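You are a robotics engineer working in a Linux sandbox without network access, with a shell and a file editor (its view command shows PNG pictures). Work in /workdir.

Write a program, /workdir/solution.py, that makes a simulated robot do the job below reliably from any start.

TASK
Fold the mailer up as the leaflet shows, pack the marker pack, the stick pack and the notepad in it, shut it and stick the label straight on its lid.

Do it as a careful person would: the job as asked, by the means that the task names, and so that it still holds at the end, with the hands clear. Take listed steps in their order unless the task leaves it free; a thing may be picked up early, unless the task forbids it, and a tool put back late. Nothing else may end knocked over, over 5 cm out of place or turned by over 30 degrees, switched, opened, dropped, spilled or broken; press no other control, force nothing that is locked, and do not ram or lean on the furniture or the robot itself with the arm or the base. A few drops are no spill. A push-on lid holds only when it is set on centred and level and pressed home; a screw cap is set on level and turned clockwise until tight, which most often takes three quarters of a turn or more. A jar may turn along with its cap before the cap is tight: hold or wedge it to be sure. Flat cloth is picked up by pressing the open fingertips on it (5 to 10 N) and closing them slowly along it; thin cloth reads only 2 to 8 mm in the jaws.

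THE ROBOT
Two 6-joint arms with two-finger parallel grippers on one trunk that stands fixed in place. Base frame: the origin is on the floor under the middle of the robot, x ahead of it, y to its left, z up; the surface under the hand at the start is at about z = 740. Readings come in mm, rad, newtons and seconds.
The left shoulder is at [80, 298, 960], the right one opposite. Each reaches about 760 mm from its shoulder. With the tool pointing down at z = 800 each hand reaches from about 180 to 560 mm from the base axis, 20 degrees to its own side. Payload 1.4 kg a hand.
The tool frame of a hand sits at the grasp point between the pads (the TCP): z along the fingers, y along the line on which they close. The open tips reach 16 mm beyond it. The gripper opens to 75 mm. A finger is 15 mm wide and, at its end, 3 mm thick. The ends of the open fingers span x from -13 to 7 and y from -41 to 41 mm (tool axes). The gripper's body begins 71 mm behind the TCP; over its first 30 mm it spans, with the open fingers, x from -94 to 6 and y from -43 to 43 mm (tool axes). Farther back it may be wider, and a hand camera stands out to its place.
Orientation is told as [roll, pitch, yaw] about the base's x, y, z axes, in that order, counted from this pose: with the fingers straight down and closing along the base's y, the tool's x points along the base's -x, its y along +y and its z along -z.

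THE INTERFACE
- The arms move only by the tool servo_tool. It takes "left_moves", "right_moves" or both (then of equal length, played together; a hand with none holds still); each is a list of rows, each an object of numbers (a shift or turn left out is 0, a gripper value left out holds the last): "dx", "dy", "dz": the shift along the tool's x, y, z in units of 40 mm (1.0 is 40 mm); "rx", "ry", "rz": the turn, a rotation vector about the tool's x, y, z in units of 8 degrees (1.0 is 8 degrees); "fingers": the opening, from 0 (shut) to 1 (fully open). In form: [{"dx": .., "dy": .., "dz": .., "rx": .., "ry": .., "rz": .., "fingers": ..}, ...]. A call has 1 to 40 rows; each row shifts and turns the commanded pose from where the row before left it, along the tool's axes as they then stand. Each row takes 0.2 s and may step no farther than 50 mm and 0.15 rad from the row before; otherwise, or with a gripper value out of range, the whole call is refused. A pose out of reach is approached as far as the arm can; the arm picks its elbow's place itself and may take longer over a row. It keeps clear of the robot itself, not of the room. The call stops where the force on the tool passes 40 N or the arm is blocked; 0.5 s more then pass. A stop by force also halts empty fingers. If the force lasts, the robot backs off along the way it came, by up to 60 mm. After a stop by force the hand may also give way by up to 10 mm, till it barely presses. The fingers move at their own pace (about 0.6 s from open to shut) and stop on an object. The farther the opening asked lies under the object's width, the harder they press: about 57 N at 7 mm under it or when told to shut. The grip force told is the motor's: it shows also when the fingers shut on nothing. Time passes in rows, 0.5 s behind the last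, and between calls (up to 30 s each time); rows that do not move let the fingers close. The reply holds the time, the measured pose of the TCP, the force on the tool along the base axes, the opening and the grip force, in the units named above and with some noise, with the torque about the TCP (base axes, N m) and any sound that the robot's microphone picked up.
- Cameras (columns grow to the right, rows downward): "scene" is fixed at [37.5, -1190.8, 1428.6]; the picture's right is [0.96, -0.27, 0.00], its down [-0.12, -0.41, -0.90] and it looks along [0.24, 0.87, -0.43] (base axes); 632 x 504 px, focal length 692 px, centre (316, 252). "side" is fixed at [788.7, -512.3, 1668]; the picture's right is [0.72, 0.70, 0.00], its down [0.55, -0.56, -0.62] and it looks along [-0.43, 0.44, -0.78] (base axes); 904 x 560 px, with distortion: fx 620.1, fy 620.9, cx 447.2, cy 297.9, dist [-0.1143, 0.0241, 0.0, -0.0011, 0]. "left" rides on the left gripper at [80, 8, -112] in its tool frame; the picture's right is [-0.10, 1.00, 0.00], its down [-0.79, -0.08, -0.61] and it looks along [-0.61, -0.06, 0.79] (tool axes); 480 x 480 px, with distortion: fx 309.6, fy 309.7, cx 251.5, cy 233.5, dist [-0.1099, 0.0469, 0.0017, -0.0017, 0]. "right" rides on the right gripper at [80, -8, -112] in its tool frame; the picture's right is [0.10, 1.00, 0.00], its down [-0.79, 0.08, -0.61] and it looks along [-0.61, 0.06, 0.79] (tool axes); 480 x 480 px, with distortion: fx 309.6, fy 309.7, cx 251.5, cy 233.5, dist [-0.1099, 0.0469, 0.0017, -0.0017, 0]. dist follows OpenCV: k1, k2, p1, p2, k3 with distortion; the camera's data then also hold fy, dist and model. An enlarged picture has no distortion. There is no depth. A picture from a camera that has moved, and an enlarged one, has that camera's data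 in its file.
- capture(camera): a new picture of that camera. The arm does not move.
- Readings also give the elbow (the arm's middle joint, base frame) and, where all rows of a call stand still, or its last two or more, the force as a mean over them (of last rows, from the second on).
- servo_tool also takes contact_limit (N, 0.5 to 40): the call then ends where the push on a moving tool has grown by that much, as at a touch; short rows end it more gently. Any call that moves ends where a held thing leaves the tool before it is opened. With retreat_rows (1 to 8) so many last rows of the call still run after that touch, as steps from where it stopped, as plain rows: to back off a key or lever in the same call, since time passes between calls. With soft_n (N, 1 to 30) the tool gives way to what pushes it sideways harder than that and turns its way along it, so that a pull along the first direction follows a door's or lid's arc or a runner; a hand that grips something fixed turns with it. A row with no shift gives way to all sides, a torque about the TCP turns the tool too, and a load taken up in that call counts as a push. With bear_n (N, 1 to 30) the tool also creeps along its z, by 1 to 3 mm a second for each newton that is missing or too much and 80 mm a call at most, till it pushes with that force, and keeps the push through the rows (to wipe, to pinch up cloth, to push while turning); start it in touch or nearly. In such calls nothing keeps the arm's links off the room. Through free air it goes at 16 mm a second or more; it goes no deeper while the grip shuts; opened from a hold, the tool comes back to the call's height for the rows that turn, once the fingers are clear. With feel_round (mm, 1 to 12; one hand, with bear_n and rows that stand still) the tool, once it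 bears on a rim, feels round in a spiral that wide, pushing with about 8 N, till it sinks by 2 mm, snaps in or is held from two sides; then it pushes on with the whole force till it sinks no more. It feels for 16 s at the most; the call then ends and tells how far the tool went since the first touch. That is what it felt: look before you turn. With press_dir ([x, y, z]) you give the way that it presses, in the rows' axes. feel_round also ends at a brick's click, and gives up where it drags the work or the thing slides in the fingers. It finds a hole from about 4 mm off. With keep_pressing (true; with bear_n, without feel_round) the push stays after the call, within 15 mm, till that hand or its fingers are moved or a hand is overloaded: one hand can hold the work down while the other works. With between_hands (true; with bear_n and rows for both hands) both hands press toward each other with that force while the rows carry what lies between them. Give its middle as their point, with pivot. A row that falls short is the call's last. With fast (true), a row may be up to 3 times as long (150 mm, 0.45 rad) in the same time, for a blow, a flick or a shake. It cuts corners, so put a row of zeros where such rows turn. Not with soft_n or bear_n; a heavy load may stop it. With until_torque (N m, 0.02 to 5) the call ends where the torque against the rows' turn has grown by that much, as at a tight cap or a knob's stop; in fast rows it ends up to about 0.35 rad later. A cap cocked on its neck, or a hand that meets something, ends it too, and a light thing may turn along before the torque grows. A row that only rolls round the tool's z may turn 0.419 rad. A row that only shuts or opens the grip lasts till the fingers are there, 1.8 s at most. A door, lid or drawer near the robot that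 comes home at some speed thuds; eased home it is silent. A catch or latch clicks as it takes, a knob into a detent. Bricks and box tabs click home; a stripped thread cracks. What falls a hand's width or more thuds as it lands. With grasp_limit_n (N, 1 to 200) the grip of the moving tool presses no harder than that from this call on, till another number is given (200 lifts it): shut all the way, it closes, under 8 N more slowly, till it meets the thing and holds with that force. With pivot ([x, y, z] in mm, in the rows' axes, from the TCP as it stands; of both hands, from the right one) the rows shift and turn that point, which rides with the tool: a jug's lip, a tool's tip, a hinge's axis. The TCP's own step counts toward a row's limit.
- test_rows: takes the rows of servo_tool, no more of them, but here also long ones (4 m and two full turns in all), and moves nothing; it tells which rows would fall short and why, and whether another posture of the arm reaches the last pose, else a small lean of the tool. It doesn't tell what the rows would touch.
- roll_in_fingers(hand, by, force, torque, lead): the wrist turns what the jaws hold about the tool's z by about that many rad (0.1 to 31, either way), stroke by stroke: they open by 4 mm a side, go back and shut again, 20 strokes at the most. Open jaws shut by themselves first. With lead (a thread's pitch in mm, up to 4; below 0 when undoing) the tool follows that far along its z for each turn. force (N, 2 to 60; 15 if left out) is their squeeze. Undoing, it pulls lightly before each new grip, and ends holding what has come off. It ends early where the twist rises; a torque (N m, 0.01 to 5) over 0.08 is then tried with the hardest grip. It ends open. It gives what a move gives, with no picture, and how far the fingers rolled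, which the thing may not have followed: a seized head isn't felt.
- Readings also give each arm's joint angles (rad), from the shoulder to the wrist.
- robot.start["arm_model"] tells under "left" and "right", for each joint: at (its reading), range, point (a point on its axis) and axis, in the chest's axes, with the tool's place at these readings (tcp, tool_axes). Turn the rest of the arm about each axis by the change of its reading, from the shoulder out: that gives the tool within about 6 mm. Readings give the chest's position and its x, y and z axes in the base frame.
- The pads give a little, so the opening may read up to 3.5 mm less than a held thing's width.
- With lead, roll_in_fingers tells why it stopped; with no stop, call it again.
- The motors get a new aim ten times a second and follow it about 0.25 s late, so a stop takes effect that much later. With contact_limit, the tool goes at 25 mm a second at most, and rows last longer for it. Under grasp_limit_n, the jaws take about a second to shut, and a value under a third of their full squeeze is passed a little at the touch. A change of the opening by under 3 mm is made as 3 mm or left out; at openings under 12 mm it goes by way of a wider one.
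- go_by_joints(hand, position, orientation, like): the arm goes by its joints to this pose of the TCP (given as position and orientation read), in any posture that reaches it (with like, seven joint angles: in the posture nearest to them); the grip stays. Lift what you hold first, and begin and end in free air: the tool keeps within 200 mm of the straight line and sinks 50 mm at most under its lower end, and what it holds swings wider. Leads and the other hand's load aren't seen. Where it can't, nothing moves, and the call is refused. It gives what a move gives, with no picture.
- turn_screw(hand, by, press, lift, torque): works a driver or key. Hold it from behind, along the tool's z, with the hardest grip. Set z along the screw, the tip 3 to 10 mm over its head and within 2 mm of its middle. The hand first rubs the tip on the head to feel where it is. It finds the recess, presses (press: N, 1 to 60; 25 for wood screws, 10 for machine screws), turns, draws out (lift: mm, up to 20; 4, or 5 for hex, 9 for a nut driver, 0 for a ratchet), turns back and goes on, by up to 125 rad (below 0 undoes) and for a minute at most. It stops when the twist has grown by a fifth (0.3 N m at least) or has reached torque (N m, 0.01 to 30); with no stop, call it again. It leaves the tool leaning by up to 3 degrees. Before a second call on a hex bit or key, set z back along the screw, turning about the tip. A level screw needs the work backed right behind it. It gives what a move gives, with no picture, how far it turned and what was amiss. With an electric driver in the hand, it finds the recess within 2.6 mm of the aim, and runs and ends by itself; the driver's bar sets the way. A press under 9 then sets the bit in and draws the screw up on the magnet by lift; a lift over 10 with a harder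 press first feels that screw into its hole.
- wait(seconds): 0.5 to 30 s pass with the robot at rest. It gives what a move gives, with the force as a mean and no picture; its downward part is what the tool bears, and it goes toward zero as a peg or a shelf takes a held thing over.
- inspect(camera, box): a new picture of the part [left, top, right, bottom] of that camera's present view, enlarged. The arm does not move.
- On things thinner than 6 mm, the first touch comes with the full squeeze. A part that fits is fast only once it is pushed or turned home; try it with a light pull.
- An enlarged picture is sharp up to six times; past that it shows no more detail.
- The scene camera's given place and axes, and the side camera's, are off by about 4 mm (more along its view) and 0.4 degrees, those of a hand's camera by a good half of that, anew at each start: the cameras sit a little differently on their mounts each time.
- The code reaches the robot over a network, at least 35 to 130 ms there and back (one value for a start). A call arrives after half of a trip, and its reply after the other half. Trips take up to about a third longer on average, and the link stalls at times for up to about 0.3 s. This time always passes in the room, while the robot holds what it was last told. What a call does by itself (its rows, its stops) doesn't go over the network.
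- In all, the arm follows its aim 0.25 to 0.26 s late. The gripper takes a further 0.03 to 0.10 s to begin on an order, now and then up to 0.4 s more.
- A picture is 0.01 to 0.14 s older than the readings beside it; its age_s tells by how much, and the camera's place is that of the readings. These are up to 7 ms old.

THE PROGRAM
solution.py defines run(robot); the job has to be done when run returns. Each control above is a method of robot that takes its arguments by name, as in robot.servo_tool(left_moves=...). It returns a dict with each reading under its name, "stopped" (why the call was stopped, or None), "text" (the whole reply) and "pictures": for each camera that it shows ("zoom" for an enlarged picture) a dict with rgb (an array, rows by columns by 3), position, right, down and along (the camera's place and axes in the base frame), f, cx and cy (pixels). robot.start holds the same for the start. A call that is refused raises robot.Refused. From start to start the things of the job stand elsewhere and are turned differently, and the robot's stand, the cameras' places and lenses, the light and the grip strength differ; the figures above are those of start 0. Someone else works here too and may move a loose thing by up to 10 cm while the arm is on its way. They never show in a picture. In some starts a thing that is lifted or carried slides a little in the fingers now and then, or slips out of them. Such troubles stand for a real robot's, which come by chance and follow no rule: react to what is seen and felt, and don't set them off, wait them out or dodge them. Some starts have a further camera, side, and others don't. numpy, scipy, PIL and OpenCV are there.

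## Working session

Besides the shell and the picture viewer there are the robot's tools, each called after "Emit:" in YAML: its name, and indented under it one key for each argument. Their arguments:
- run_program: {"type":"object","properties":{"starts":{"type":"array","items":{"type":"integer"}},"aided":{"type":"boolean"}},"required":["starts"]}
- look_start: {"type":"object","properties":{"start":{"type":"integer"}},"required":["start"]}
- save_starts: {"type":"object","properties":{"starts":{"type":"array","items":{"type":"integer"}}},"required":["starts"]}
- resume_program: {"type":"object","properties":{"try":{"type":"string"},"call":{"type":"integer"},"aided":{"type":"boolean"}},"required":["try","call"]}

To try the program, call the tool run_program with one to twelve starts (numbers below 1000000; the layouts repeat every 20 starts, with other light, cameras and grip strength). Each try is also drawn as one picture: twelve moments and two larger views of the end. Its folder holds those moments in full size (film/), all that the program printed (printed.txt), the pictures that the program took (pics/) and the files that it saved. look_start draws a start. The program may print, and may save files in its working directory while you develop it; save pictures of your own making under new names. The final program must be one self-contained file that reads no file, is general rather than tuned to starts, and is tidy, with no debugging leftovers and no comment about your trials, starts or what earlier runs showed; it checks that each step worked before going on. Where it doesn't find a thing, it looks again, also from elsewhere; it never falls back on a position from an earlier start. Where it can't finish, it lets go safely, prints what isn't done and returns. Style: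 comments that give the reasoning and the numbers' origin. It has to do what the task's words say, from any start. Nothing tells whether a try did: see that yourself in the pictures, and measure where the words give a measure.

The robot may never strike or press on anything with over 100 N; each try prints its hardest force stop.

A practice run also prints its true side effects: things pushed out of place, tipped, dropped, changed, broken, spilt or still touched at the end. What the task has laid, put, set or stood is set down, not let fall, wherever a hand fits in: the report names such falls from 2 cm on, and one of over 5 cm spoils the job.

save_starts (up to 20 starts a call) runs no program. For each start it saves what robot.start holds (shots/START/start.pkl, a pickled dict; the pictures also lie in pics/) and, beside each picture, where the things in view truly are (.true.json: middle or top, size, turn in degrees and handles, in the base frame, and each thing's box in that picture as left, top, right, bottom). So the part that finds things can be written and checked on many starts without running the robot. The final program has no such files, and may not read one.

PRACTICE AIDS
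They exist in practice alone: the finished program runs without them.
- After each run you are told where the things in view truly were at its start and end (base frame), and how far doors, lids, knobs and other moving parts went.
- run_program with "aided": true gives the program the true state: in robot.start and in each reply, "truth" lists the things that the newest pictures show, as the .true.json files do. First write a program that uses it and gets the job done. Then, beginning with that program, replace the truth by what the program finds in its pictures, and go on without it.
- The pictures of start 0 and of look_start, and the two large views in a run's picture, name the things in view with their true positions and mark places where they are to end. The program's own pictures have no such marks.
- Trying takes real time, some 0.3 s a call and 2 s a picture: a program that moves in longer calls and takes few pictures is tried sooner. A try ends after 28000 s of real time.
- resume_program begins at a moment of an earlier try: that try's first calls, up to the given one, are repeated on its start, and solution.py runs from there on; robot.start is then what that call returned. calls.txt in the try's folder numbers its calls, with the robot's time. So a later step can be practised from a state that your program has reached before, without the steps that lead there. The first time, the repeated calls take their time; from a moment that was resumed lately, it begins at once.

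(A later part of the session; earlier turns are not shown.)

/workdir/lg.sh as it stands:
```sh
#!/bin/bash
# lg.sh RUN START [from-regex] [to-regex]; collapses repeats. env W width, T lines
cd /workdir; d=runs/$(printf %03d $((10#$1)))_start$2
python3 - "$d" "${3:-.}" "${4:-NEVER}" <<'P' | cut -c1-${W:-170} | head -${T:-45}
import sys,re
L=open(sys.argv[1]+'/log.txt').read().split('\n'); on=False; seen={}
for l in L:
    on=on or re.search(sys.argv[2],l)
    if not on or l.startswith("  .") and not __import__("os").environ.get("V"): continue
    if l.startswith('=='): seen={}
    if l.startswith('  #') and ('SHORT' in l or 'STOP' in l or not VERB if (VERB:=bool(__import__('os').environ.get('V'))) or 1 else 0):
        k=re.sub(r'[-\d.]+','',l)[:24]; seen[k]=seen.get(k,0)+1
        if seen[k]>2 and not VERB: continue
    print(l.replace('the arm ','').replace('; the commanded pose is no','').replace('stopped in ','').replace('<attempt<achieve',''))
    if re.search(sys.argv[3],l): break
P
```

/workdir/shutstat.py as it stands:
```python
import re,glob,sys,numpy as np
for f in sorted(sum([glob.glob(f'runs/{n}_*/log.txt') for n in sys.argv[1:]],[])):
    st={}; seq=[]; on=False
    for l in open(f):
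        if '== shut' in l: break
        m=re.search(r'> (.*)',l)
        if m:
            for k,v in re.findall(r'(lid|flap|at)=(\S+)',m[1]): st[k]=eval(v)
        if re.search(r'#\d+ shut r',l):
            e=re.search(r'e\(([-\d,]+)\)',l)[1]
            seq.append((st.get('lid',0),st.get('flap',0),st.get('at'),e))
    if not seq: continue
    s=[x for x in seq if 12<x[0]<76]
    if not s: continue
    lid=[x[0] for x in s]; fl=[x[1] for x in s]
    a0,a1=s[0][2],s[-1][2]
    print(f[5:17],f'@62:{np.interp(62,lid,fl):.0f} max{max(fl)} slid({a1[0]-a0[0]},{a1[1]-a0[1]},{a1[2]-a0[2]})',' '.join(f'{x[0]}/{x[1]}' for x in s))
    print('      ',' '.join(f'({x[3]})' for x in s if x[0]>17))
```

```bash
cd /workdir
for d in runs/119_*; do echo "-- $d $(grep -h LABEL $d/log.txt | cut -c1-60)"; grep -hE "STOP|SHORT|!!|NOT FOUND|UNFIN|CRASH|HANDS|leant" $d/log.txt | cut -c1-150 | head -8; done; python3 shutstat.py 119 | grep start
```

```text
-- runs/119_start142 
  #540 STOP: stopped in row 7 (left hand): the held thing left the tool; the commanded pose is now the measured o
!! Broke off: could not shut the lid
!! Broke off: could not shut the lid
!! Broke off: could not shut the lid
UNFINISHED shut
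-- runs/119_start144 LABEL (19,-8,66) turn 2.0 tilt 2 [804.0, 808.0] [429,19,-76]
  #251 STOP: stopped in row 3 (left hand): the force on the tool passed its limit at 40 N (the readings are from 
  #719 STOP: stopped in row 3 (left hand): the force on the tool passed its limit at 43 N (the readings are from 
!! The label is 7 mm from its place and 3 degrees askew.
-- runs/119_start150 LABEL (19,-1,66) turn 0.0 tilt 2 [804.0, 808.0] [429,19,-76]
!! Broke off: could not raise the front wall
!! The label is 1 mm from its place and 1 degrees askew.
-- runs/119_start151 LABEL (16,3,66) turn -1.0 tilt 2 [804.0, 808.0] [407,11,-78]
  #170 SHORT left hand : row 2 (row 2: the arm would meet the other arm; short by 4.0 mm and 0.0 rad) peel<attempt<achieve {'l': '(54,30,115,28,99,-38
  #186 STOP: stopped in row 6 (right hand): the force on the tool passed its limit at 45 N (the readings are from
  #539 STOP: stopped in row 1 (left hand): the force on the tool passed its limit at 40 N (the readings are from 
!! The label is 7 mm from its place and 0 degrees askew.
-- runs/119_start152 LABEL (19,0,66) turn 1.0 tilt 2 [804.0, 808.0] [432,17,-76] 
  #609 STOP: stopped in row 1 (left hand): the force on the tool passed its limit at 40 N (the readings are from 
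  #914 STOP: stopped in row 5 (right hand): the held thing left the tool; the commanded pose is now the measured 
!! The label is 2 mm from its place and 1 degrees askew.
-- runs/119_start154 LABEL (16,1,66) turn -1.0 tilt 2 [804.0, 808.0] [428,26,-90]
!! Broke off: the marker pack is hemmed in
!! The label is 5 mm from its place and 1 degrees askew.
-- runs/119_start156 LABEL (19,-1,66) turn 0.0 tilt 2 [804.0, 808.0] [432,14,-77]
  #475 STOP: stopped in row 3 (left hand): the held thing left the tool; the commanded pose is now the measured o
  #513 STOP: stopped in row 3 (right hand): the held thing left the tool; the commanded pose is now the measured 
!! The label is 1 mm from its place and 1 degrees askew.
-- runs/119_start157 LABEL (20,0,66) turn -1.0 tilt 2 [804.0, 808.0] [424,17,-76]
  .#882 withdraw r(25,32,190) e(0,3,-4) F(0,-1,2) o46 HANDS-5   > flap=64
!! The label is 1 mm from its place and 1 degrees askew.
-- runs/119_start158 LABEL (21,1,66) turn 2.0 tilt 2 [804.0, 808.0] [430,17,-74] 
!! The label is 2 mm from its place and 3 degrees askew.
-- runs/119_start159 LABEL (21,0,66) turn 0.0 tilt 2 [804.0, 808.0] [439,18,-75] 
  #473 STOP: stopped in row 3 (left hand): the held thing left the tool; the commanded pose is now the measured o
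  #474 STOP: stopped in row 1 (left hand): the held thing left the tool; the commanded pose is now the measured o
  #512 STOP: stopped in row 3 (right hand): the held thing left the tool; the commanded pose is now the measured 
!! The label is 1 mm from its place and 1 degrees askew.
-- runs/119_start162 LABEL (23,1,66) turn 1.0 tilt 2 [804.0, 808.0] [431,21,-75] 
  #495 STOP: stopped in row 3 (right hand): the held thing left the tool; the commanded pose is now the measured 
!! The label is 5 mm from its place and 1 degrees askew.
-- runs/119_start174 LABEL (16,3,66) turn -1.0 tilt 2 [804.0, 808.0] [422,32,-85]
!! The label is 4 mm from its place and 1 degrees askew.
119_start142 @62:76 max113 slid(18,7,3) 16/113 19/112 23/110 61/76 70/77 75/78
119_start144 @62:114 max116 slid(0,-3,0) 14/114 16/114 22/115 38/116 52/116 64/114 75/101
119_start150 @62:112 max114 slid(-1,0,0) 15/113 18/112 24/114 40/113 54/113 65/112
119_start151 @62:122 max122 slid(-6,-4,0) 17/119 17/119 24/119 39/122 52/122 63/122 73/113
119_start152 @62:115 max117 slid(0,-1,0) 16/115 18/115 22/117 38/117 52/116 63/115
119_start154 @62:117 max119 slid(-1,-1,0) 16/114 17/116 21/118 37/119 51/118 62/117 75/101
119_start156 @62:117 max120 slid(-2,-2,0) 14/115 17/116 20/118 36/120 49/120 60/119 74/103
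119_start157 @62:118 max120 slid(-1,-2,0) 14/115 16/116 22/119 36/120 50/120 64/118 74/105
119_start158 @62:126 max127 slid(-5,-6,1) 13/118 14/118 16/123 23/124 36/124 46/124 46/124 27/126 13/126 33/127 52/127 54/127 66/125
119_start159 @62:114 max116 slid(1,0,1) 14/114 16/114 20/116 37/116 50/116 62/114 74/101
119_start162 @62:109 max114 slid(1,0,0) 15/114 17/114 24/114 44/111 56/110 65/109 74/101
119_start174 @62:129 max129 slid(1,2,0) 13/117 14/120 13/123 27/126 38/125 48/125 53/129
```

```bash
cd /workdir && V=1 T=75 W=140 ./lg.sh 119 142 '== w\+' | grep -v "travel"
```

```text
== w+ done, call 762, 1881s real, cpu 124, clock 1371
  .#765 pinch l(-64,-68,44) e(-2,-4,-3) F(-1,0,2) o26    > 
  .#766 pinch l(-62,-65,44) e(0,-1,-2) F(-2,-3,1) o3    > at=(403,34,-91,0)
  .#768 lead_to l(-29,-42,46) e(-1,-3,-1) F(0,-1,1) o3    > at=(438,20,-76,1)
  .#769 withdraw l(-62,-65,45) e(0,0,-1) F(-2,-1,0) o26    > at=(439,20,-76,0)
  .#770 withdraw l(-89,-67,83) e(-1,-2,0) F(2,2,-2) o26    > 
 #778 look4 [439,20,-76] e(-1,-1)+0.2 sh0.86 inner+=86+4
  .#781 pinch l(-48,-65,47) e(-2,-1,1) F(-3,-2,1) o26    > 
  .#782 pinch l(-45,-62,49) e(1,2,2) F(-2,1,3) o3    > at=(441,21,-75,0)
  .#784 bear l(-45,-62,49) e(1,2,1) F(-1,1,0) o3    > at=(441,20,-75,0)
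  .#785 bear l(-46,-62,47) e(0,2,0) F(-6,-3,16) o3    > 
  .#786 bear l(-47,-63,47) e(-1,2,-2) F(0,0,5) o3    > 
 #791 look3 [441,20,-75] e(-3,-1)-0.0 sh0.85 lid=0+0 inner+=86+4
  .#793 pinch r(25,60,221) e(0,-2,0) F(0,-1,1) o45    > 
  .#794 pinch r(25,58,218) e(0,-4,-3) F(1,0,3) o2    > at=(441,21,-75,0) flap=21 inner-=92
  .#797 fold_flap r(25,107,176) e(0,0,5) F(0,-6,4) o2    > at=(442,22,-75,0) lid=-25 flap=114
  .#799 fold_flap r(24,2,192) e(-1,-2,1) F(0,3,0) o2    > at=(442,22,-75,2) front=91 lid=13 flap=68
  .#801 fold_flap r(25,28,193) e(0,-1,-2) F(1,-4,2) o2    > at=(442,21,-75,0) front=89 lid=4 flap=79
  .#802 withdraw r(24,29,191) e(-1,-1,-3) F(1,-1,1) o46    > lid=2 flap=64
  .#803 withdraw r(46,-11,199) e(-1,-2,0) F(-1,3,-2) o46    > 
 #808 look3 [442,21,-75] e(-2,-1)+0.4 sh0.81 flap=64-1 lid=2+1 inner+=86+4
  .#810 shut r(21,59,207) e(1,-2,1) F(0,-6,0) o46    > lid=8 flap=82
  .#811 shut r(20,59,189) e(0,-3,1) F(1,-4,4) o46    > lid=10 flap=104
  .#812 shut r(16,36,167) e(-4,2,5) F(1,5,4) o46    > lid=16 flap=113
  .#813 withdraw l(-46,-64,49) e(0,3,1) F(-1,-1,-2) o26    > flap=114
  .#814 withdraw l(-98,-65,96) e(1,1,1) F(1,2,-1) o26    > top+=93
  .#815 shut r(17,36,156) e(-3,3,6) F(0,-5,4) o49    > lid=19 flap=112
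  .#816 shut r(18,31,140) e(-2,1,6) F(0,1,6) o56    > lid=23 flap=110
  .#817 shut r(24,6,118) e(4,-10,-5) F(0,4,2) o55    > at=(454,25,-73,0) lid=61 flap=76
  .#818 shut r(24,1,105) e(4,-9,-7) F(0,3,1) o58    > at=(457,27,-73,0) lid=70 flap=77
  .#819 shut r(24,-5,94) e(4,-7,-7) F(0,3,0) o57    > at=(460,28,-72,0) lid=75 flap=78
  .#820 shut r(25,-14,81) e(5,-13,-13) F(0,-4,2) o57    > at=(463,29,-72,0) lid=83 flap=66
  .#821 press_home r(26,-15,79) e(6,-8,-6) F(0,-3,3) o75    > at=(462,28,-72,0) front=90 lid=84 flap=63
  .#822 press_home r(24,-17,72) e(4,-7,4) F(6,-6,20) o75    > front=91 lid=87 flap=44
  .#823 bear r(25,-17,71) e(5,-7,1) F(4,-1,18) o75    > flap=42
  .#824 bear r(26,-18,70) e(6,-8,-2) F(3,-1,18) o75    > flap=41
  .#825 bear r(26,-18,70) e(6,-8,-3) F(4,1,18) o75    > flap=40
  .#826 bear r(26,-18,70) e(6,-8,-3) F(3,-1,16) o75    > flap=39
  .#828 press_home r(21,-11,159) e(1,-1,1) F(1,0,-2) o75    > lid=55 flap=53
 #836 look4 [462,28,-72] e(-2,-1)-0.3 sh0.84 lid=55+2 flap=53+37
 #844 look4 [462,28,-72] e(-2,-2)-0.4 sh0.92 lid=55+1 flap=53-1
  .#846 press l(-99,-31,69) e(1,-1,4) F(-1,-1,7) o0    > at=(463,27,-72,0)
  .#847 press l(-102,-31,65) e(-2,-1,-3) F(-2,2,18) o0    > 
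  .#848 press l(-103,-31,64) e(-3,-1,-4) F(-1,1,18) o0    > 
  .#850 reopen r(9,123,220) e(0,-1,3) F(1,-8,-1) o75    > back=88 lid=-30 flap=42
  .#852 reopen r(44,-51,236) e(0,0,-1) F(-2,3,1) o75    > back=89 lid=-5 flap=53
  .#853 let_go l(-103,-27,94) e(-3,3,-4) F(0,0,-2) o0    > 
 #861 look4 [463,27,-72] e(-1,-1)-0.5 sh0.88 lid=-5-1 flap=53+0
  .#864 pinch r(60,-65,48) e(-2,0,1) F(0,-1,1) o26    > 
  .#865 pinch r(60,-64,46) e(-2,1,-1) F(1,0,1) o3    > at=(462,26,-73,0) front=90 lid=-4
  .#867 lead_to r(70,-105,46) e(0,0,-1) F(-1,0,2) o3    > at=(430,3,-76,0)
  .#868 withdraw r(62,-64,46) e(0,1,-1) F(0,0,1) o26    > 
  .#869 withdraw r(88,-64,85) e(0,1,1) F(0,0,-2) o26    > 
```

```bash
cd /workdir && V=1 T=400 W=130 ./lg.sh 119 142 '#869' | grep -E "shut r|look|reopen|!!" | head -50; V=1 T=100 W=130 ./lg.sh 119 174 '== w\+' '== shut' | grep -E "shut r|home";  V=1 T=100 W=130 ./lg.sh 119 158 '== w\+' '== shut' | grep -E "shut r|home"
```

```text
 #877 look4 [430,3,-76] e(-2,-2)-0.3 sh0.86 
 #887 look3 [433,0,-77] e(-2,-2)-0.0 sh0.80 lid=-4-1
  .#889 shut r(21,81,203) e(1,-3,-2) F(0,-5,0) o46    > lid=-5
  .#890 shut r(19,87,193) e(-1,5,6) F(1,-5,4) o46    > lid=-8
  .#891 shut r(18,72,191) e(-2,35,27) F(8,3,14) o46    > lid=-4 flap=54
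 #898 look3 [433,-2,-77] e(-2,-1)-0.3 sh0.86 lid=6+1 flap=54-0
 #909 look3 [433,-4,-76] e(-2,-1)-0.4 sh0.89 lid=6+1
  .#911 shut r(22,50,203) e(2,-4,-3) F(1,-5,-2) o46    > lid=3
  .#912 shut r(18,58,194) e(-2,2,5) F(1,-4,6) o46    > lid=2 flap=59
  .#913 shut r(17,62,190) e(-3,33,29) F(8,2,15) o46    > lid=-1
 #920 look3 [433,-5,-77] e(-2,-1)+0.5 sh0.83 lid=6+1 flap=54+2
 #931 look3 [436,-9,-77] e(-2,-2)+0.4 sh0.91 lid=6+1
  .#933 shut r(20,49,203) e(0,-4,-3) F(-1,-2,0) o46    > 
  .#934 shut r(19,59,194) e(-1,4,6) F(1,-4,5) o46    > lid=2 flap=56
  .#935 shut r(17,62,190) e(-3,34,30) F(7,-2,13) o46    > lid=-2
 #942 look3 [436,-10,-77] e(-2,-2)+0.1 sh0.85 lid=6+1 flap=56-0
 #953 look3 [438,-14,-77] e(-2,-2)+0.5 sh0.89 lid=6+1
  .#955 shut r(19,49,203) e(-1,-4,-3) F(1,-5,-1) o46    > 
  .#956 shut r(18,60,194) e(-2,5,5) F(1,-4,6) o46    > lid=1 flap=61
  .#957 shut r(16,62,190) e(-4,34,30) F(7,1,16) o46    > at=(438,-14,-76,0) lid=-2
 #964 look3 [438,-15,-77] e(-2,-1)+0.3 sh0.78 lid=6+1 flap=55-1
!! Broke off: could not shut the lid
 #976 look4 [435,-15,-75] e(-1,-2)-0.1 sh0.88 lid=6+1 flap=55-1 wing+=94-0 wing-=94+1
 #986 look3 [436,-18,-75] e(-2,-1)-0.1 sh0.90 lid=6+1
  .#988 shut r(20,50,204) e(0,-3,-2) F(0,-1,1) o46    > 
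  .#989 shut r(18,59,194) e(-2,4,6) F(1,-4,4) o46    > lid=1 flap=59
  .#990 shut r(17,62,190) e(-3,33,30) F(5,1,15) o46    > lid=-2
 #997 look3 [436,-20,-76] e(-2,-1)+0.4 sh0.84 lid=6+2 flap=54+1
 #1008 look3 [439,-23,-76] e(-2,-1)+0.1 sh0.90 lid=6+1
  .#1010 shut r(21,50,204) e(1,-2,-1) F(0,-3,0) o46    > lid=3
  .#1011 shut r(19,59,194) e(-1,4,6) F(0,-4,5) o46    > lid=2 flap=56
  .#1012 shut r(17,63,190) e(-3,34,30) F(6,2,15) o46    > lid=-2
 #1019 look3 [439,-24,-76] e(-1,-1)-0.2 sh0.83 lid=6+2 flap=55-1
 #1030 look3 [439,-27,-75] e(-2,-1)-0.3 sh0.91 lid=6+1
  .#1032 shut r(20,49,203) e(0,-4,-3) F(1,-7,-2) o46    > lid=3
  .#1033 shut r(17,58,194) e(-3,3,6) F(1,-4,5) o46    > lid=2 flap=58
  .#1034 shut r(2,52,191) e(-18,24,30) F(0,2,13) o46    > lid=4
 #1041 look3 [439,-28,-76] e(-2,-1)+0.4 sh0.82 lid=6+1 flap=56-1
 #1052 look3 [437,-31,-74] e(-2,-1)+0.0 sh0.91 lid=6+1
  .#1054 shut r(20,49,204) e(0,-4,-2) F(-1,-4,-1) o46    > 
  .#1055 shut r(17,60,194) e(-3,5,6) F(1,-5,4) o46    > lid=1 flap=60
  .#1056 shut r(16,63,190) e(-4,35,30) F(7,2,15) o46    > lid=-2
 #1063 look3 [437,-33,-74] e(-2,-1)-0.5 sh0.89 lid=6+1 flap=55-1
 #1075 look3 [444,-38,-77] e(-3,-1)+0.5 sh0.88 lid=6+1 top-=86+4
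  .#1077 shut r(20,48,202) e(0,-4,-4) F(-1,-5,-1) o46    > lid=3
  .#1078 shut r(17,60,193) e(-3,5,5) F(0,-3,6) o46    > lid=1 flap=60
  .#1079 shut r(16,64,190) e(-4,35,29) F(6,2,15) o46    > lid=-3
 #1086 look3 [444,-39,-77] e(-2,-1)+0.0 sh0.80 lid=6+2 flap=55-1 top-=86+4
!! Broke off: could not shut the lid
 #1098 look4 [451,-44,-79] e(-1,-2)+0.5 sh0.82 lid=6+1 flap=55-1 wing+=94-1 wing-=94+1 top-=86+4
  .#751 shut r(18,66,209) e(-2,4,2) F(0,-2,3) o46    > lid=9 flap=74
  .#752 shut r(18,61,187) e(-2,-2,-1) F(2,-7,2) o46    > lid=7 flap=105
  .#753 shut r(16,39,165) e(-4,4,2) F(0,5,3) o47    > lid=13 flap=117
  .#756 shut r(17,41,153) e(-3,8,3) F(0,1,3) o50    > lid=14 flap=120
  .#757 shut r(16,42,138) e(-4,13,4) F(0,-4,3) o56    > lid=13 flap=123
  .#758 shut r(15,29,128) e(-5,13,5) F(-1,5,5) o56    > lid=27 flap=126
  .#759 shut r(16,17,120) e(-4,12,7) F(-1,2,6) o56    > at=(428,36,-84,0) lid=38 flap=125
  .#760 shut r(16,8,111) e(-4,10,9) F(2,-2,8) o56    > lid=48
  .#761 shut r(14,9,103) e(-6,13,9) F(-1,0,6) o56    > at=(431,38,-84,0) lid=53 flap=129
  .#762 press_home r(22,-9,78) e(2,-2,-7) F(1,-1,4) o73    > at=(423,33,-84,0) front=89 lid=82 flap=97
  .#763 press_home r(21,-14,66) e(1,-4,-2) F(6,-4,15) o73    > at=(421,32,-85,0) lid=91 flap=88
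  .#769 press_home r(19,-9,156) e(-1,1,-2) F(1,0,-1) o73    > lid=91
  .#844 shut r(19,66,209) e(-1,4,2) F(0,-5,1) o46    > lid=9 flap=73
  .#845 shut r(20,62,188) e(0,-1,-1) F(0,-6,2) o46    > lid=5 flap=107
  .#846 shut r(17,40,165) e(-3,5,3) F(0,6,4) o47    > lid=13 flap=118
  .#849 shut r(19,40,155) e(-1,7,4) F(1,-5,2) o50    > lid=14
  .#850 shut r(18,39,139) e(-2,9,6) F(0,-5,2) o56    > at=(437,26,-74,0) lid=16 flap=123
  .#851 shut r(18,29,130) e(-2,13,7) F(0,4,4) o56    > at=(434,24,-75,0) back=91 lid=23 flap=124
  .#852 shut r(18,16,122) e(-2,11,9) F(1,2,6) o56    > lid=36
  .#853 shut r(18,10,113) e(-2,11,12) F(1,-3,9) o56    > at=(435,25,-74,0) lid=46
  .#854 shut r(17,18,112) e(-3,22,18) F(2,-5,16) o57    > at=(438,26,-73,3)
  .#855 shut r(20,22,126) e(0,6,3) F(1,-5,2) o56    > at=(429,21,-74,0) lid=27 flap=126
  .#856 shut r(21,35,132) e(1,4,0) F(0,-7,0) o56    > at=(426,19,-73,0) lid=13
  .#857 shut r(20,23,124) e(0,3,5) F(1,1,8) o56    > at=(424,18,-74,4) lid=33 flap=127
  .#858 shut r(20,15,115) e(0,6,5) F(1,-1,8) o56    > at=(425,18,-74,8) lid=52
  .#859 shut r(20,9,106) e(0,7,7) F(2,-1,7) o56    > at=(436,22,-73,0) lid=54
  .#860 shut r(22,-2,93) e(2,2,-1) F(-1,-1,4) o56    > at=(433,20,-73,0) lid=66 flap=125
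  .#861 press_home r(24,-10,78) e(4,-3,-7) F(-1,-1,4) o75    > at=(431,19,-74,0) lid=82 flap=97 top+=87
  .#862 press_home r(22,-14,67) e(2,-4,-1) F(3,-3,11) o75    > at=(430,18,-74,0) front=89 lid=91 flap=89
  .#868 press_home r(21,-9,158) e(1,1,0) F(0,1,-2) o75    > 
```

```bash
cd /workdir && ls && wc -l src/*.py && cat exp.py && cat mkx.sh mk.sh lg.sh
```

```text
__pycache__
bound.pkl
bump.py
c1.py
c2.py
cal.pkl
calib0.py
dump.py
e1.py
ed.py
exp.py
good_116.py
k1.py
k10.py
k11.py
k12.py
k13.py
k14.py
k2.py
k24.txt
k3.py
k32.txt
k4.py
k5.py
k6.py
k7.py
k8.py
k9.py
last.sh
lay.py
lays.py
lg.sh
log.txt
mk.sh
mkx.sh
mock.py
mon.log
mon.sh
off.py
old
pics
q1.py
q2.py
q3.py
q4.py
rect.py
runs
sheet.py
shots
shutstat.py
solution.py
src
src_105
src_116
start0
t1.py
t2.py
t3.py
v
vis.py
   336 src/a_geo.py
   239 src/b_motion.py
   146 src/c_room.py
   254 src/d_eye.py
   398 src/d_find.py
   135 src/dev.py
   207 src/e_paths.py
   271 src/f_work.py
   196 src/g_pack.py
   228 src/h_tray.py
   168 src/i_lid.py
   224 src/j_label.py
    46 src/k_main.py
  2848 total
def run(robot):
    drive(robot, STEPS)
#!/bin/bash
cd /workdir; ./mk.sh src/[a-c]_*.py src/d_eye.py src/d_find.py $(ls src/[e-k]_*.py) src/dev.py ${1:-exp.py}
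#!/bin/bash
cat "$@" > /workdir/solution.py && python3 -m py_compile /workdir/solution.py && echo built
#!/bin/bash
# lg.sh RUN START [from-regex] [to-regex]; collapses repeats. env W width, T lines
cd /workdir; d=runs/$(printf %03d $((10#$1)))_start$2
python3 - "$d" "${3:-.}" "${4:-NEVER}" <<'P' | cut -c1-${W:-170} | head -${T:-45}
import sys,re
L=open(sys.argv[1]+'/log.txt').read().split('\n'); on=False; seen={}
for l in L:
    on=on or re.search(sys.argv[2],l)
    if not on or l.startswith("  .") and not __import__("os").environ.get("V"): continue
    if l.startswith('=='): seen={}
    if l.startswith('  #') and ('SHORT' in l or 'STOP' in l or not VERB if (VERB:=bool(__import__('os').environ.get('V'))) or 1 else 0):
        k=re.sub(r'[-\d.]+','',l)[:24]; seen[k]=seen.get(k,0)+1
        if seen[k]>2 and not VERB: continue
    print(l.replace('the arm ','').replace('; the commanded pose is no','').replace('stopped in ','').replace('<attempt<achieve',''))
    if re.search(sys.argv[3],l): break
P
```

```bash
cd /workdir && cat src/i_lid.py
```

```text
# ------------------------------------------------------------ shutting the lid

class Closer(Mover):
    best_place = vec(410, 15, -90)

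    def clamp(self, worker, plans, box):
        """The idle hand presses the tray on the table by its front wall, where that leaves the most room
        for one of the worker's plans. Tells whether it holds."""
        side, found = OTHER[worker], []
        for plan in plans:
            own = self.room.clearance(worker, plan, [box])
            (hold,), room = self.room.best(side, [[grip] for grip in wall_grips(self.box, side)], other=self.rig.arms[worker].sweep(plan), enough=7)
            found.append((min(own, room, 7), hold.but(gap=-10)))
        aim = max(found, key=lambda pair: pair[0])[1]
        if self.pinch(side, aim, 26, 40):
            self.holding[side] = self.bear(side, aim, 12, 3)
        else:
            self.withdraw(side, 26)
        self.look({'lid': self.box.folds['lid']})
        return side in self.holding

    def beside_holder(self, side, plans, box, count=None):
        """The plan whose first aims have the most room."""
        other = self.rig.arms[OTHER[side]].sweep([self.holding[OTHER[side]]])
        return max(plans, key=lambda plan: (self.rig.arms[side].reaches(plan), min(self.room.clearance(side, plan[:count], [box], other), 15)))

    def wing(self, sign):
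        rig, side, name = self.rig, HAND[sign], named('wing', sign)
        paths = lambda box: wing_twist(box, sign) + wing_squeeze(box, sign)[:-1]

        def attempt(failed):
            self.make_room(lambda box: {side: paths(box)})
            if not self.clamp(side, [paths(self.box)], self.box.without(name)):
                return
            if self.box.folds[name] < 40:
                path = wing_twist(self.box, sign)
                if self.pinch(side, path[0], 36, 30):
                    rig.go(side, *path[1:], step=20)
                    rig.wait(4)
                    rig.go(side, *path[-2:-5:-1], step=20)
                self.withdraw(side)
                self.look({name: 58, 'lid': self.box.folds['lid']})
            if self.box.folds[name] >= 40:
                path = wing_squeeze(self.box, sign, max(15 - 3 * failed, 10))
                self.reach(side, path[0])
                for aim in path[1:]:
                    rig.go(side, aim, step=12)
                rig.wait(SETTING)
                rig.go(side, *[aim.but(push=0 * Z) for aim in path[-2:-5:-1] + [path[-4].but(-70 * path[0].rot[:, 2])]], step=20)
                self.room.box = self.box.but({name: 92})
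            self.withdraw(OTHER[side], 26)
            self.look({own: self.box.folds[own] for own in (name, 'lid')})

        self.achieve('fold a wing of the lid in', lambda: self.box.folds[name] > 81, attempt)


class Shutter(Closer):
    """Works farther out and turned toward the right shoulder, as that hand has to lie nearly level
    between the mailer and the chest."""

    best_place = vec(435, 20, -76)
    side = 'right'

    def fold_flap(self):
        rig, side = self.rig, self.side
        path = self.beside_holder(side, flap_paths(self.box), self.box)
        if self.pinch(side, path[1], 46, 40):
            rig.go(side, *path[2:7], step=12, degrees=5)
            rig.wait(2)
            rig.go(side, *path[7:10], step=12)
            rig.wait(4)
            rig.go(side, path[10], step=12)
        self.withdraw(side, 46, 45)
        self.look({'flap': 65, 'lid': 2})

    def steady(self, work):
        """The left fingertips press on top of their side wall, clear of the lid's whole way."""
        side, spots = OTHER[self.side], [[self.box.at(-100, y, 68)] for y in (-30, -45, -10)]
        (aim,), _ = self.fingertip(side, spots, work, later=[self.box.but({'lid': lid}) for lid in (0, 35, 70)])
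        self.reach(side, aim.but(25 * Z))
        self.press({side: aim}, 18)

    def shut(self):
        """A flap that lands on the front wall keeps the hand 18 mm too high. The lid is then let up
        again, and brought down with the flap turned in further."""
        rig, side, arm = self.rig, self.side, self.rig.arms[self.side]
        paths = [self.beside_holder(side, shut_paths(self.box, more), self.box.without('flap', 'lid'), 4) for more in (0, 5, 10)]
        too_high = lambda aim, by: arm.here(-1).at[2] > aim.at[2] + by
        self.reach(side, paths[0][0])
        for aim in paths[0][1:4]:
            rig.go(side, aim, step=12)
        if too_high(paths[0][3], 18):
            self.withdraw(side, 46, 70)
            return self.look({'lid': 10, 'flap': 65})
        if self.holding[OTHER[side]].gap < 0:       # jaws on the front wall would be in the wing's way
            self.withdraw(OTHER[side], 26, 70)
        rig.go(side, paths[0][4], step=12)
        ahead, back = self.box.axes[:, 1], 0
        for path in paths:
            for aim in path[5:10]:
                # The flap's spring pushes the soft wrist toward the robot; what goes beyond 5 mm is made up for.
                rig.go(side, aim.but(back * ahead), step=12)
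                back = np.clip((arm.aim.at - arm.here(-1).at) @ ahead - 5, 0, 7)
            if not too_high(path[9], 10):
                break
            rig.go(side, *path[8:5:-1], step=12)
        else:
            self.withdraw(side, 70, 70)
            return self.look({'lid': 25, 'flap': 65})
        self.let_go(*self.holding)
        self.press_home(path[10:])

    def press_home(self, path):
        rig, side = self.rig, self.side
        for aim in path:
            rig.go(side, aim, step=8)
        self.bear(side, path[-1], 15, 4)
        rig.wait(SETTING)
        rig.go(side, path[-1].but(10 * Z, push=0 * Z), path[-1].but(90 * Z, push=0 * Z), step=15)
        self.room.box = self.box.but({'flap': 90})
        self.look({'lid': 90})

    def reopen(self):
        rig, side = self.rig, self.side
        path, _ = self.room.best(side, reopen_paths(self.box), enough=0)
        self.steady(path)
        self.reach(side, path[0])
        rig.go(side, *path[1:], step=12)
        rig.wait(SETTING)
        back = path[-4].but(push=0 * Z)
        rig.go(side, path[-2], path[-3], back, back.but(-70 * back.rot[:, 2]), step=15)
        self.room.box = self.box.but({'lid': 0})
        self.let_go(OTHER[side])
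        self.look({'lid': 0, 'flap': self.box.folds['flap']})

    def tuck_in(self, later):
        """later(box) gives aims that must have room at the shut mailer."""
        def paths(box):
            if box.folds['flap'] < 45:
                upright = box.but({'lid': 0, 'flap': 0})
                return {self.side: flap_paths(upright)[0] + shut_paths(upright)[0] + later(box)}
            return {self.side: shut_paths(box.but({'lid': box.folds['lid'] - 5}))[0] + later(box)}

        def attempt(failed):
            if self.box.folds['lid'] > 9:
                self.look({'lid': self.box.folds['lid'], 'flap': min(self.box.folds['flap'], 60)})
                if self.box.folds['lid'] > 62 and self.box.local(flap_edge(self.box))[1] > -70:      # the flap is inside
                    path = shut_paths(self.box)[0][-2:]
                    self.reach(self.side, path[0].but(40 * Z, push=0 * Z))
                    return self.press_home(path)
                self.reopen()
                if self.box.folds['lid'] > 9:
                    return
            self.make_room(paths)
            if self.box.folds['flap'] >= 45:
                self.steady(shut_paths(self.box)[0])
                self.look({'lid': self.box.folds['lid']})
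            elif self.clamp(self.side, flap_paths(self.box), self.box.without('flap', 'lid')):
                self.fold_flap()
            if self.box.folds['flap'] >= 45:
                self.shut()
            for side in list(self.holding):
                self.withdraw(side, 26)

        self.achieve('shut the lid', lambda: self.box.folds['lid'] > 85, attempt, 5)
        self.room.box = self.box.but(dict.fromkeys(list(PANELS)[1:], 90))
```

```bash
cd /workdir && cat src/e_paths.py
```

```text
# ------------------------------------------------- the ways of the fingertips

HAND = {-1: 'left', 1: 'right'}       # the hand on each side of the mailer's x
SIGN = {'left': -1, 'right': 1}
SETTING = 8                           # seconds that a crease takes to set while it is held


class Crease:
    """The crease of a panel where it now lies: `out` points along the unfolded panel and `up` is
    the side that it folds to. `along` picks a place on the crease, as on the flat blank."""

    def __init__(self, box, name, along):
        parent, point, axis, _ = PANELS[name]
        rot, shift = box.frames()[parent]
        self.origin = rot @ (vec(*point, 0) * (1 - abs(axis)) + along * abs(axis)) + shift
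        self.axis, self.up = rot @ axis, rot[:, 2]
        self.out = np.cross(self.up, self.axis)

    def radial(self, angle):
        return cos(angle) * self.out + sin(angle) * self.up

    def at(self, angle, radius):
        return self.origin + radius * self.radial(angle)

    def force(self, angle, inward, onward=0.0):
        return onward * self.radial(angle + 90) - inward * self.radial(angle)

    def pad(self, lean, finger, pitch=0.0):
        """Tool axes that turn the pad of one finger toward the crease, the tip ahead. A pitch
        along the crease, away from the robot, lengthens the reach."""
        pointing = cos(pitch) * leaning(-self.out, lean) + sin(pitch) * np.sign(self.axis[0]) * self.axis
        return tool_axes(finger * self.out, pointing)


def peel_path(crease, length, push, finger, top=28, gap=75):
    """No finger gets under the flat card, so a pad pushes against its edge and lifts it by friction."""
    rot = crease.pad(6 if gap > 60 else 10, finger)
    at = lambda angle, radius, *force: Aim(crease.at(angle, radius) - CARD / 2 * Z, rot, gap, finger, crease.force(angle, *force))
    return [at(0, length + 10, 0), at(0, length, min(push, 8), -6), at(0, length, push, -5),
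            *[at(angle, length, push, min(push / 4, 0.3 * angle)) for angle in (3, 6, 9, *np.linspace(12, top, int(top / 14)))]]


def fold_path(crease, length, start, end, finger, gap=75, pitch=0):
    """Wedges the pad under the raised edge, which rides 12 mm above the tip, and goes on with
    the tip on the panel's face."""
    aims = []
    for angle in [start, *range(int(start) + 12, end, 14), end]:
        rot = crease.pad(np.interp(angle, (60, 120), (24, 10)), finger, np.interp(angle, (30, 90), (0, pitch)))
        at = crease.at(angle, length) + 12 * rot[:, 2] if angle < 66 else crease.at(angle, length - 14)
        at[2] = max(at[2], TABLE + 3)
        aims.append(Aim(at + CARD / 2 * crease.radial(angle - 90), rot, np.interp(angle, (90, 140), (gap, min(gap, 55))), finger,
                        crease.force(angle, np.interp(angle, (30, 65), (3, 0)), 2)))
    return [aims[0].but(15 * crease.out, push=0 * Z)] + aims


def lift_path(box, sign):
    """Wedges the pad under a side flap's peeled edge and pushes the flap upright. It curls on
    the way, so the tip draws in."""
    crease = Crease(box, named('outer', sign), 0)
    return [Aim(crease.at(angle, radius), crease.pad(lean, -sign), 75, -sign, crease.force(angle, push, push))
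            for angle, radius, lean, push in ((0.5, 152, 26, 0), (0.5, 128, 26, 2), (10, 122, 26, 1.5), (25, 116, 26, 1),
                                              (45, 108, 22, 1), (65, 98, 15, 1), (82, 90, 8, 1))]


def wall_grips(box, side):
    """A hand reaches in over its own side and pinches the front wall."""
    across, ahead, _ = box.axes.T
    return [Aim(Crease(box, 'front', SIGN[side] * x).at(box.folds['front'], 45), tool_axes(finger * ahead, leaning(-SIGN[side] * across, pitch)),
                26, box=box.without('front')) for x, pitch in ((62, 35), (46, 48), (40, 15)) for finger in (1, -1)]


def twist_path(crease, radius, angles, slant, finger):
    """The jaws hold a panel at this radius and turn it. They point along the crease, downward,
    slanted toward the crease by so many degrees."""
    along = crease.axis * -np.sign(crease.axis[2] or 1)
    aims = []
    for angle in angles:
        rot = tool_axes(finger * crease.radial(angle + 90), cos(slant) * along - sin(slant) * crease.radial(angle))
        aims.append(Aim(crease.at(angle, radius) + 16 * rot[:, 2], rot, -10))
    return aims


def raise_path(box, sign, start, end, last=37):
    """The jaws hold a standing back ear and turn it, and with it the back wall, about the
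    wall's crease. The tool ends at the tilt `last`; past 40 degrees its camera would meet the
    front wall."""
    aims, (across, ahead, _) = [], box.axes.T
    for angle in np.linspace(start, end, int((end - start) / 8) + 2):
        tcp = Crease(box.but({'back': angle}), named('back ear', sign), 104).at(92, 42)
        rot = tool_axes(-across, leaning(ahead, last + angle - end))
        aims.append(Aim(tcp + 16 * rot[:, 2] + 12 * ahead * (angle > start), rot, -10, push=-3 * Z * (angle > start)))
    return aims


def roll_path(box, sign):
    """The fingertips raise a side flap's outer wall; any higher, they would only curl the flap. The
    outer finger keeps that wall up while the inner one turns the inner wall down over the ears. The
    tool ends tilted so far that the edge of its body, 87 mm behind the tips, can press on the roll."""
    across, ahead, _ = box.axes.T

    def aim(x, z, lean, pitch, gap, push=0.0):
        rot = turn(ahead, sign * lean) @ tool_axes(-across, leaning(ahead, pitch))
        return Aim(box.at(sign * x, 34, z), rot, gap, sign, -push * sign * across)

    return [aim(235, 30, 45, 40, 8), aim(190, 30, 45, 40, 8, 1), aim(167, 47, 45, 42, 10, 1), aim(141, 68, 45, 46, 16, 1.5),
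            aim(113, 82, 45, 50, 32, 2), aim(94, 91, 45, 50, 45, 2), aim(76, 95, 45, 50, 54, 2), aim(62, 84, 40, 50, 60, 2),
            aim(57, 66, 22, 50, 54, 1), aim(61, 50, 5, 50, 46), aim(70, 38, 0, 50, 36), aim(84, 31, 0, 50, 22), aim(94, 29, 0, 50, 13)]


def back_ear_path(box, sign, start=12, end=155):
    return fold_path(Crease(box, named('back ear', sign), 90), 60, start, end, -sign, pitch=22)


def tray_paths(box):
    """For each hand, the aims that take the most reach or room while the tray is folded."""
    paths = {}
    for sign, side in HAND.items():
        ear = Crease(box.but({'front': 88}), named('front ear', sign), -108)
        peels = peel_path(Crease(box, named('back ear', sign), 90), 60, 6, -sign), peel_path(Crease(box, named('top', sign), 0), 70, 9, -sign)
        paths[side] = [*roll_path(box, sign)[:5], lift_path(box, sign)[0], *back_ear_path(box, sign)[::3], peels[0][2], peels[1][0],
                       *twist_path(ear, 40, (20, 150), 0, sign), *raise_path(box, sign, 0, 32, 42)[::5]]
    return paths


def wing_twist(box, sign, end=105, pitch=50):
    crease, start = Crease(box, named('wing', sign), 207), box.folds[named('wing', sign)]
    return twist_path(crease, 38, np.linspace(start, end, 9), pitch, sign)


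def wing_squeeze(box, sign, gap=15, pitch=55):
    """From the side, the near finger ploughs a half-folded wing on past square. By then the far
    finger lies behind the lid, so that shutting the jaws folds the wing on."""
    crease = Crease(box, named('wing', sign), 198)
    rot = tool_axes(sign * crease.up, leaning(-crease.out, pitch))

    def aim(out, up, rise, opening, push=0.0):
        return Aim(crease.origin + out * crease.out + up * crease.up + rise * Z, rot, opening, sign, -push * crease.out)

    return [aim(62, 28, 0, 50), aim(36, 30, 0, 50), aim(22, 40, 0, 56, 2), aim(6, 44, 6, 58, 2), aim(-12, 42, 14, 58, 2),
            aim(-26, 36, 14, 48, 2), aim(-28, gap - CARD / 2, 14, gap, 2)]


def flap_paths(box):
    """The right jaws take the tuck flap and turn it level, which is as far as the wrist goes; then
    they fold it on by pushing the lid back, and draw the lid upright again. Folded to 120
    degrees the flap keeps the spring that holds the lid shut."""
    plans = []
    for slant, x in ((28, 25), (15, 35), (40, 40)):
        def aim(lid, angle, tilt=None, gap=-10):
            then = box.but({'lid': lid, 'flap': angle})
            crease = Crease(then, 'flap', x)
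            tilt = angle if tilt is None else tilt
            rot = tool_axes(crease.radial(tilt + 90), -sin(slant) * box.axes[:, 0] - cos(slant) * crease.radial(tilt))
            return Aim(crease.at(angle, 30), rot, gap, box=then.without('flap'))
        first = aim(box.folds['lid'], box.folds['flap'], max(box.folds['flap'], 22))
        plans.append([first.but(-45 * first.rot[:, 2], gap=46), first, aim(0, 40), aim(-5, 66), aim(-12, 92),
                      *[aim(lean, 84 - lean) for lean in (-24, -36, -20, -4, 14, 2)]])
    return plans


def shut_paths(box, more=0):
    """The right jaws straddle the ridge between lid and flap: the far fingertip pushes the lid down
    while the near one keeps the flap turned in past the 103 degrees at which it clears the
    front wall, by so many `more`. The flap's spring would squeeze the tray out of the jaws, so the far
    tip moves toward the hinge early on, where it bears harder. Once the flap is in, the near finger
    swings out and the far one goes on alone."""
    (across, ahead, _), plans = box.axes.T, []
    for slant, x in ((42, 20), (30, 20)):
        def axes(lean):
            return turn(across, lean) @ tool_axes(-ahead, leaning(-across, slant))

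        def aim(lid, lean, gap):
            crease, flap = Crease(box.but({'lid': lid}), 'flap', x), np.interp(lid, (22, 42), (111, 114 + more))
            near = crease.at(flap, (gap * cos(lid - lean) - CARD) / sin(flap)) + CARD / 2 * crease.radial(flap - 90)
            return Aim(near, axes(lean), gap, 1, -2.5 * sin(lid) * Z).seen_from(-1)

        ridge, ahead_by = Crease(box, 'flap', x), max(box.folds['lid'] - 2, 0)
        path = [Aim(ridge.at(0, rise) - 6 * ridge.up, axes(lean + ahead_by), 46, -1, -push * Z)
                for rise, lean, push in ((45, 16, 0), (15, 12, 1), (-3, 8, 2))]
        for lid, lean, gap in ((17, 5, 46), (22, -2, 50), (29, -7, 57), (42, 7, 57), (54, 20, 57), (64, 29, 57)):
            late = max(0, min(ahead_by + 17, 54) - lid)     # a lid that hangs forward is taken where it is
            path.append(aim(lid + late, lean + late, gap))
        path += [Aim(box.at(x, y, z), axes(lean), opening, -1, -5 * Z - 1.5 * ahead)
                 for y, z, lean, opening in ((-4, 94, 20, 57), (-7, 85, 8, 75), (-10, 68, 5, 75))]
        plans.append(path)
    return plans


def flap_edge(box, x=0):
    return Crease(box, 'flap', x).at(box.folds['flap'], 59)


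def reopen_paths(box):
    """The near pad of the right jaws pushes the flap's edge up and back. That force has far more leverage
    on the lid's hinge than on the flap's, so it raises the lid. A crease keeps some 0.6 of the way that
    it is held bent, so the lid has to go well past upright."""
    (across, ahead, _), plans = box.axes.T, []
    for share, (slant, lean, x) in itertools.product((1, 0.5, 0), ((42, 42, 20), (30, 42, 20), (30, 56, 20), (42, 56, 40))):
        rot, path = turn(across, lean) @ tool_axes(-ahead, leaning(-across, slant)), []
        for lid in np.linspace(box.folds['lid'], -share * (0.4 * box.folds['lid'] + 9), 7):
            then = box.but({'lid': lid})
            path.append(Aim(flap_edge(then, x) + 22 * rot[:, 2], rot, 75, 1, -1.5 * rot[:, 1], box=then.without('flap', 'lid')))
        before = path[0].but(12 * rot[:, 1], push=0 * Z)
        plans.append([before.but(-50 * rot[:, 2]), before, *path])
    return plans
```

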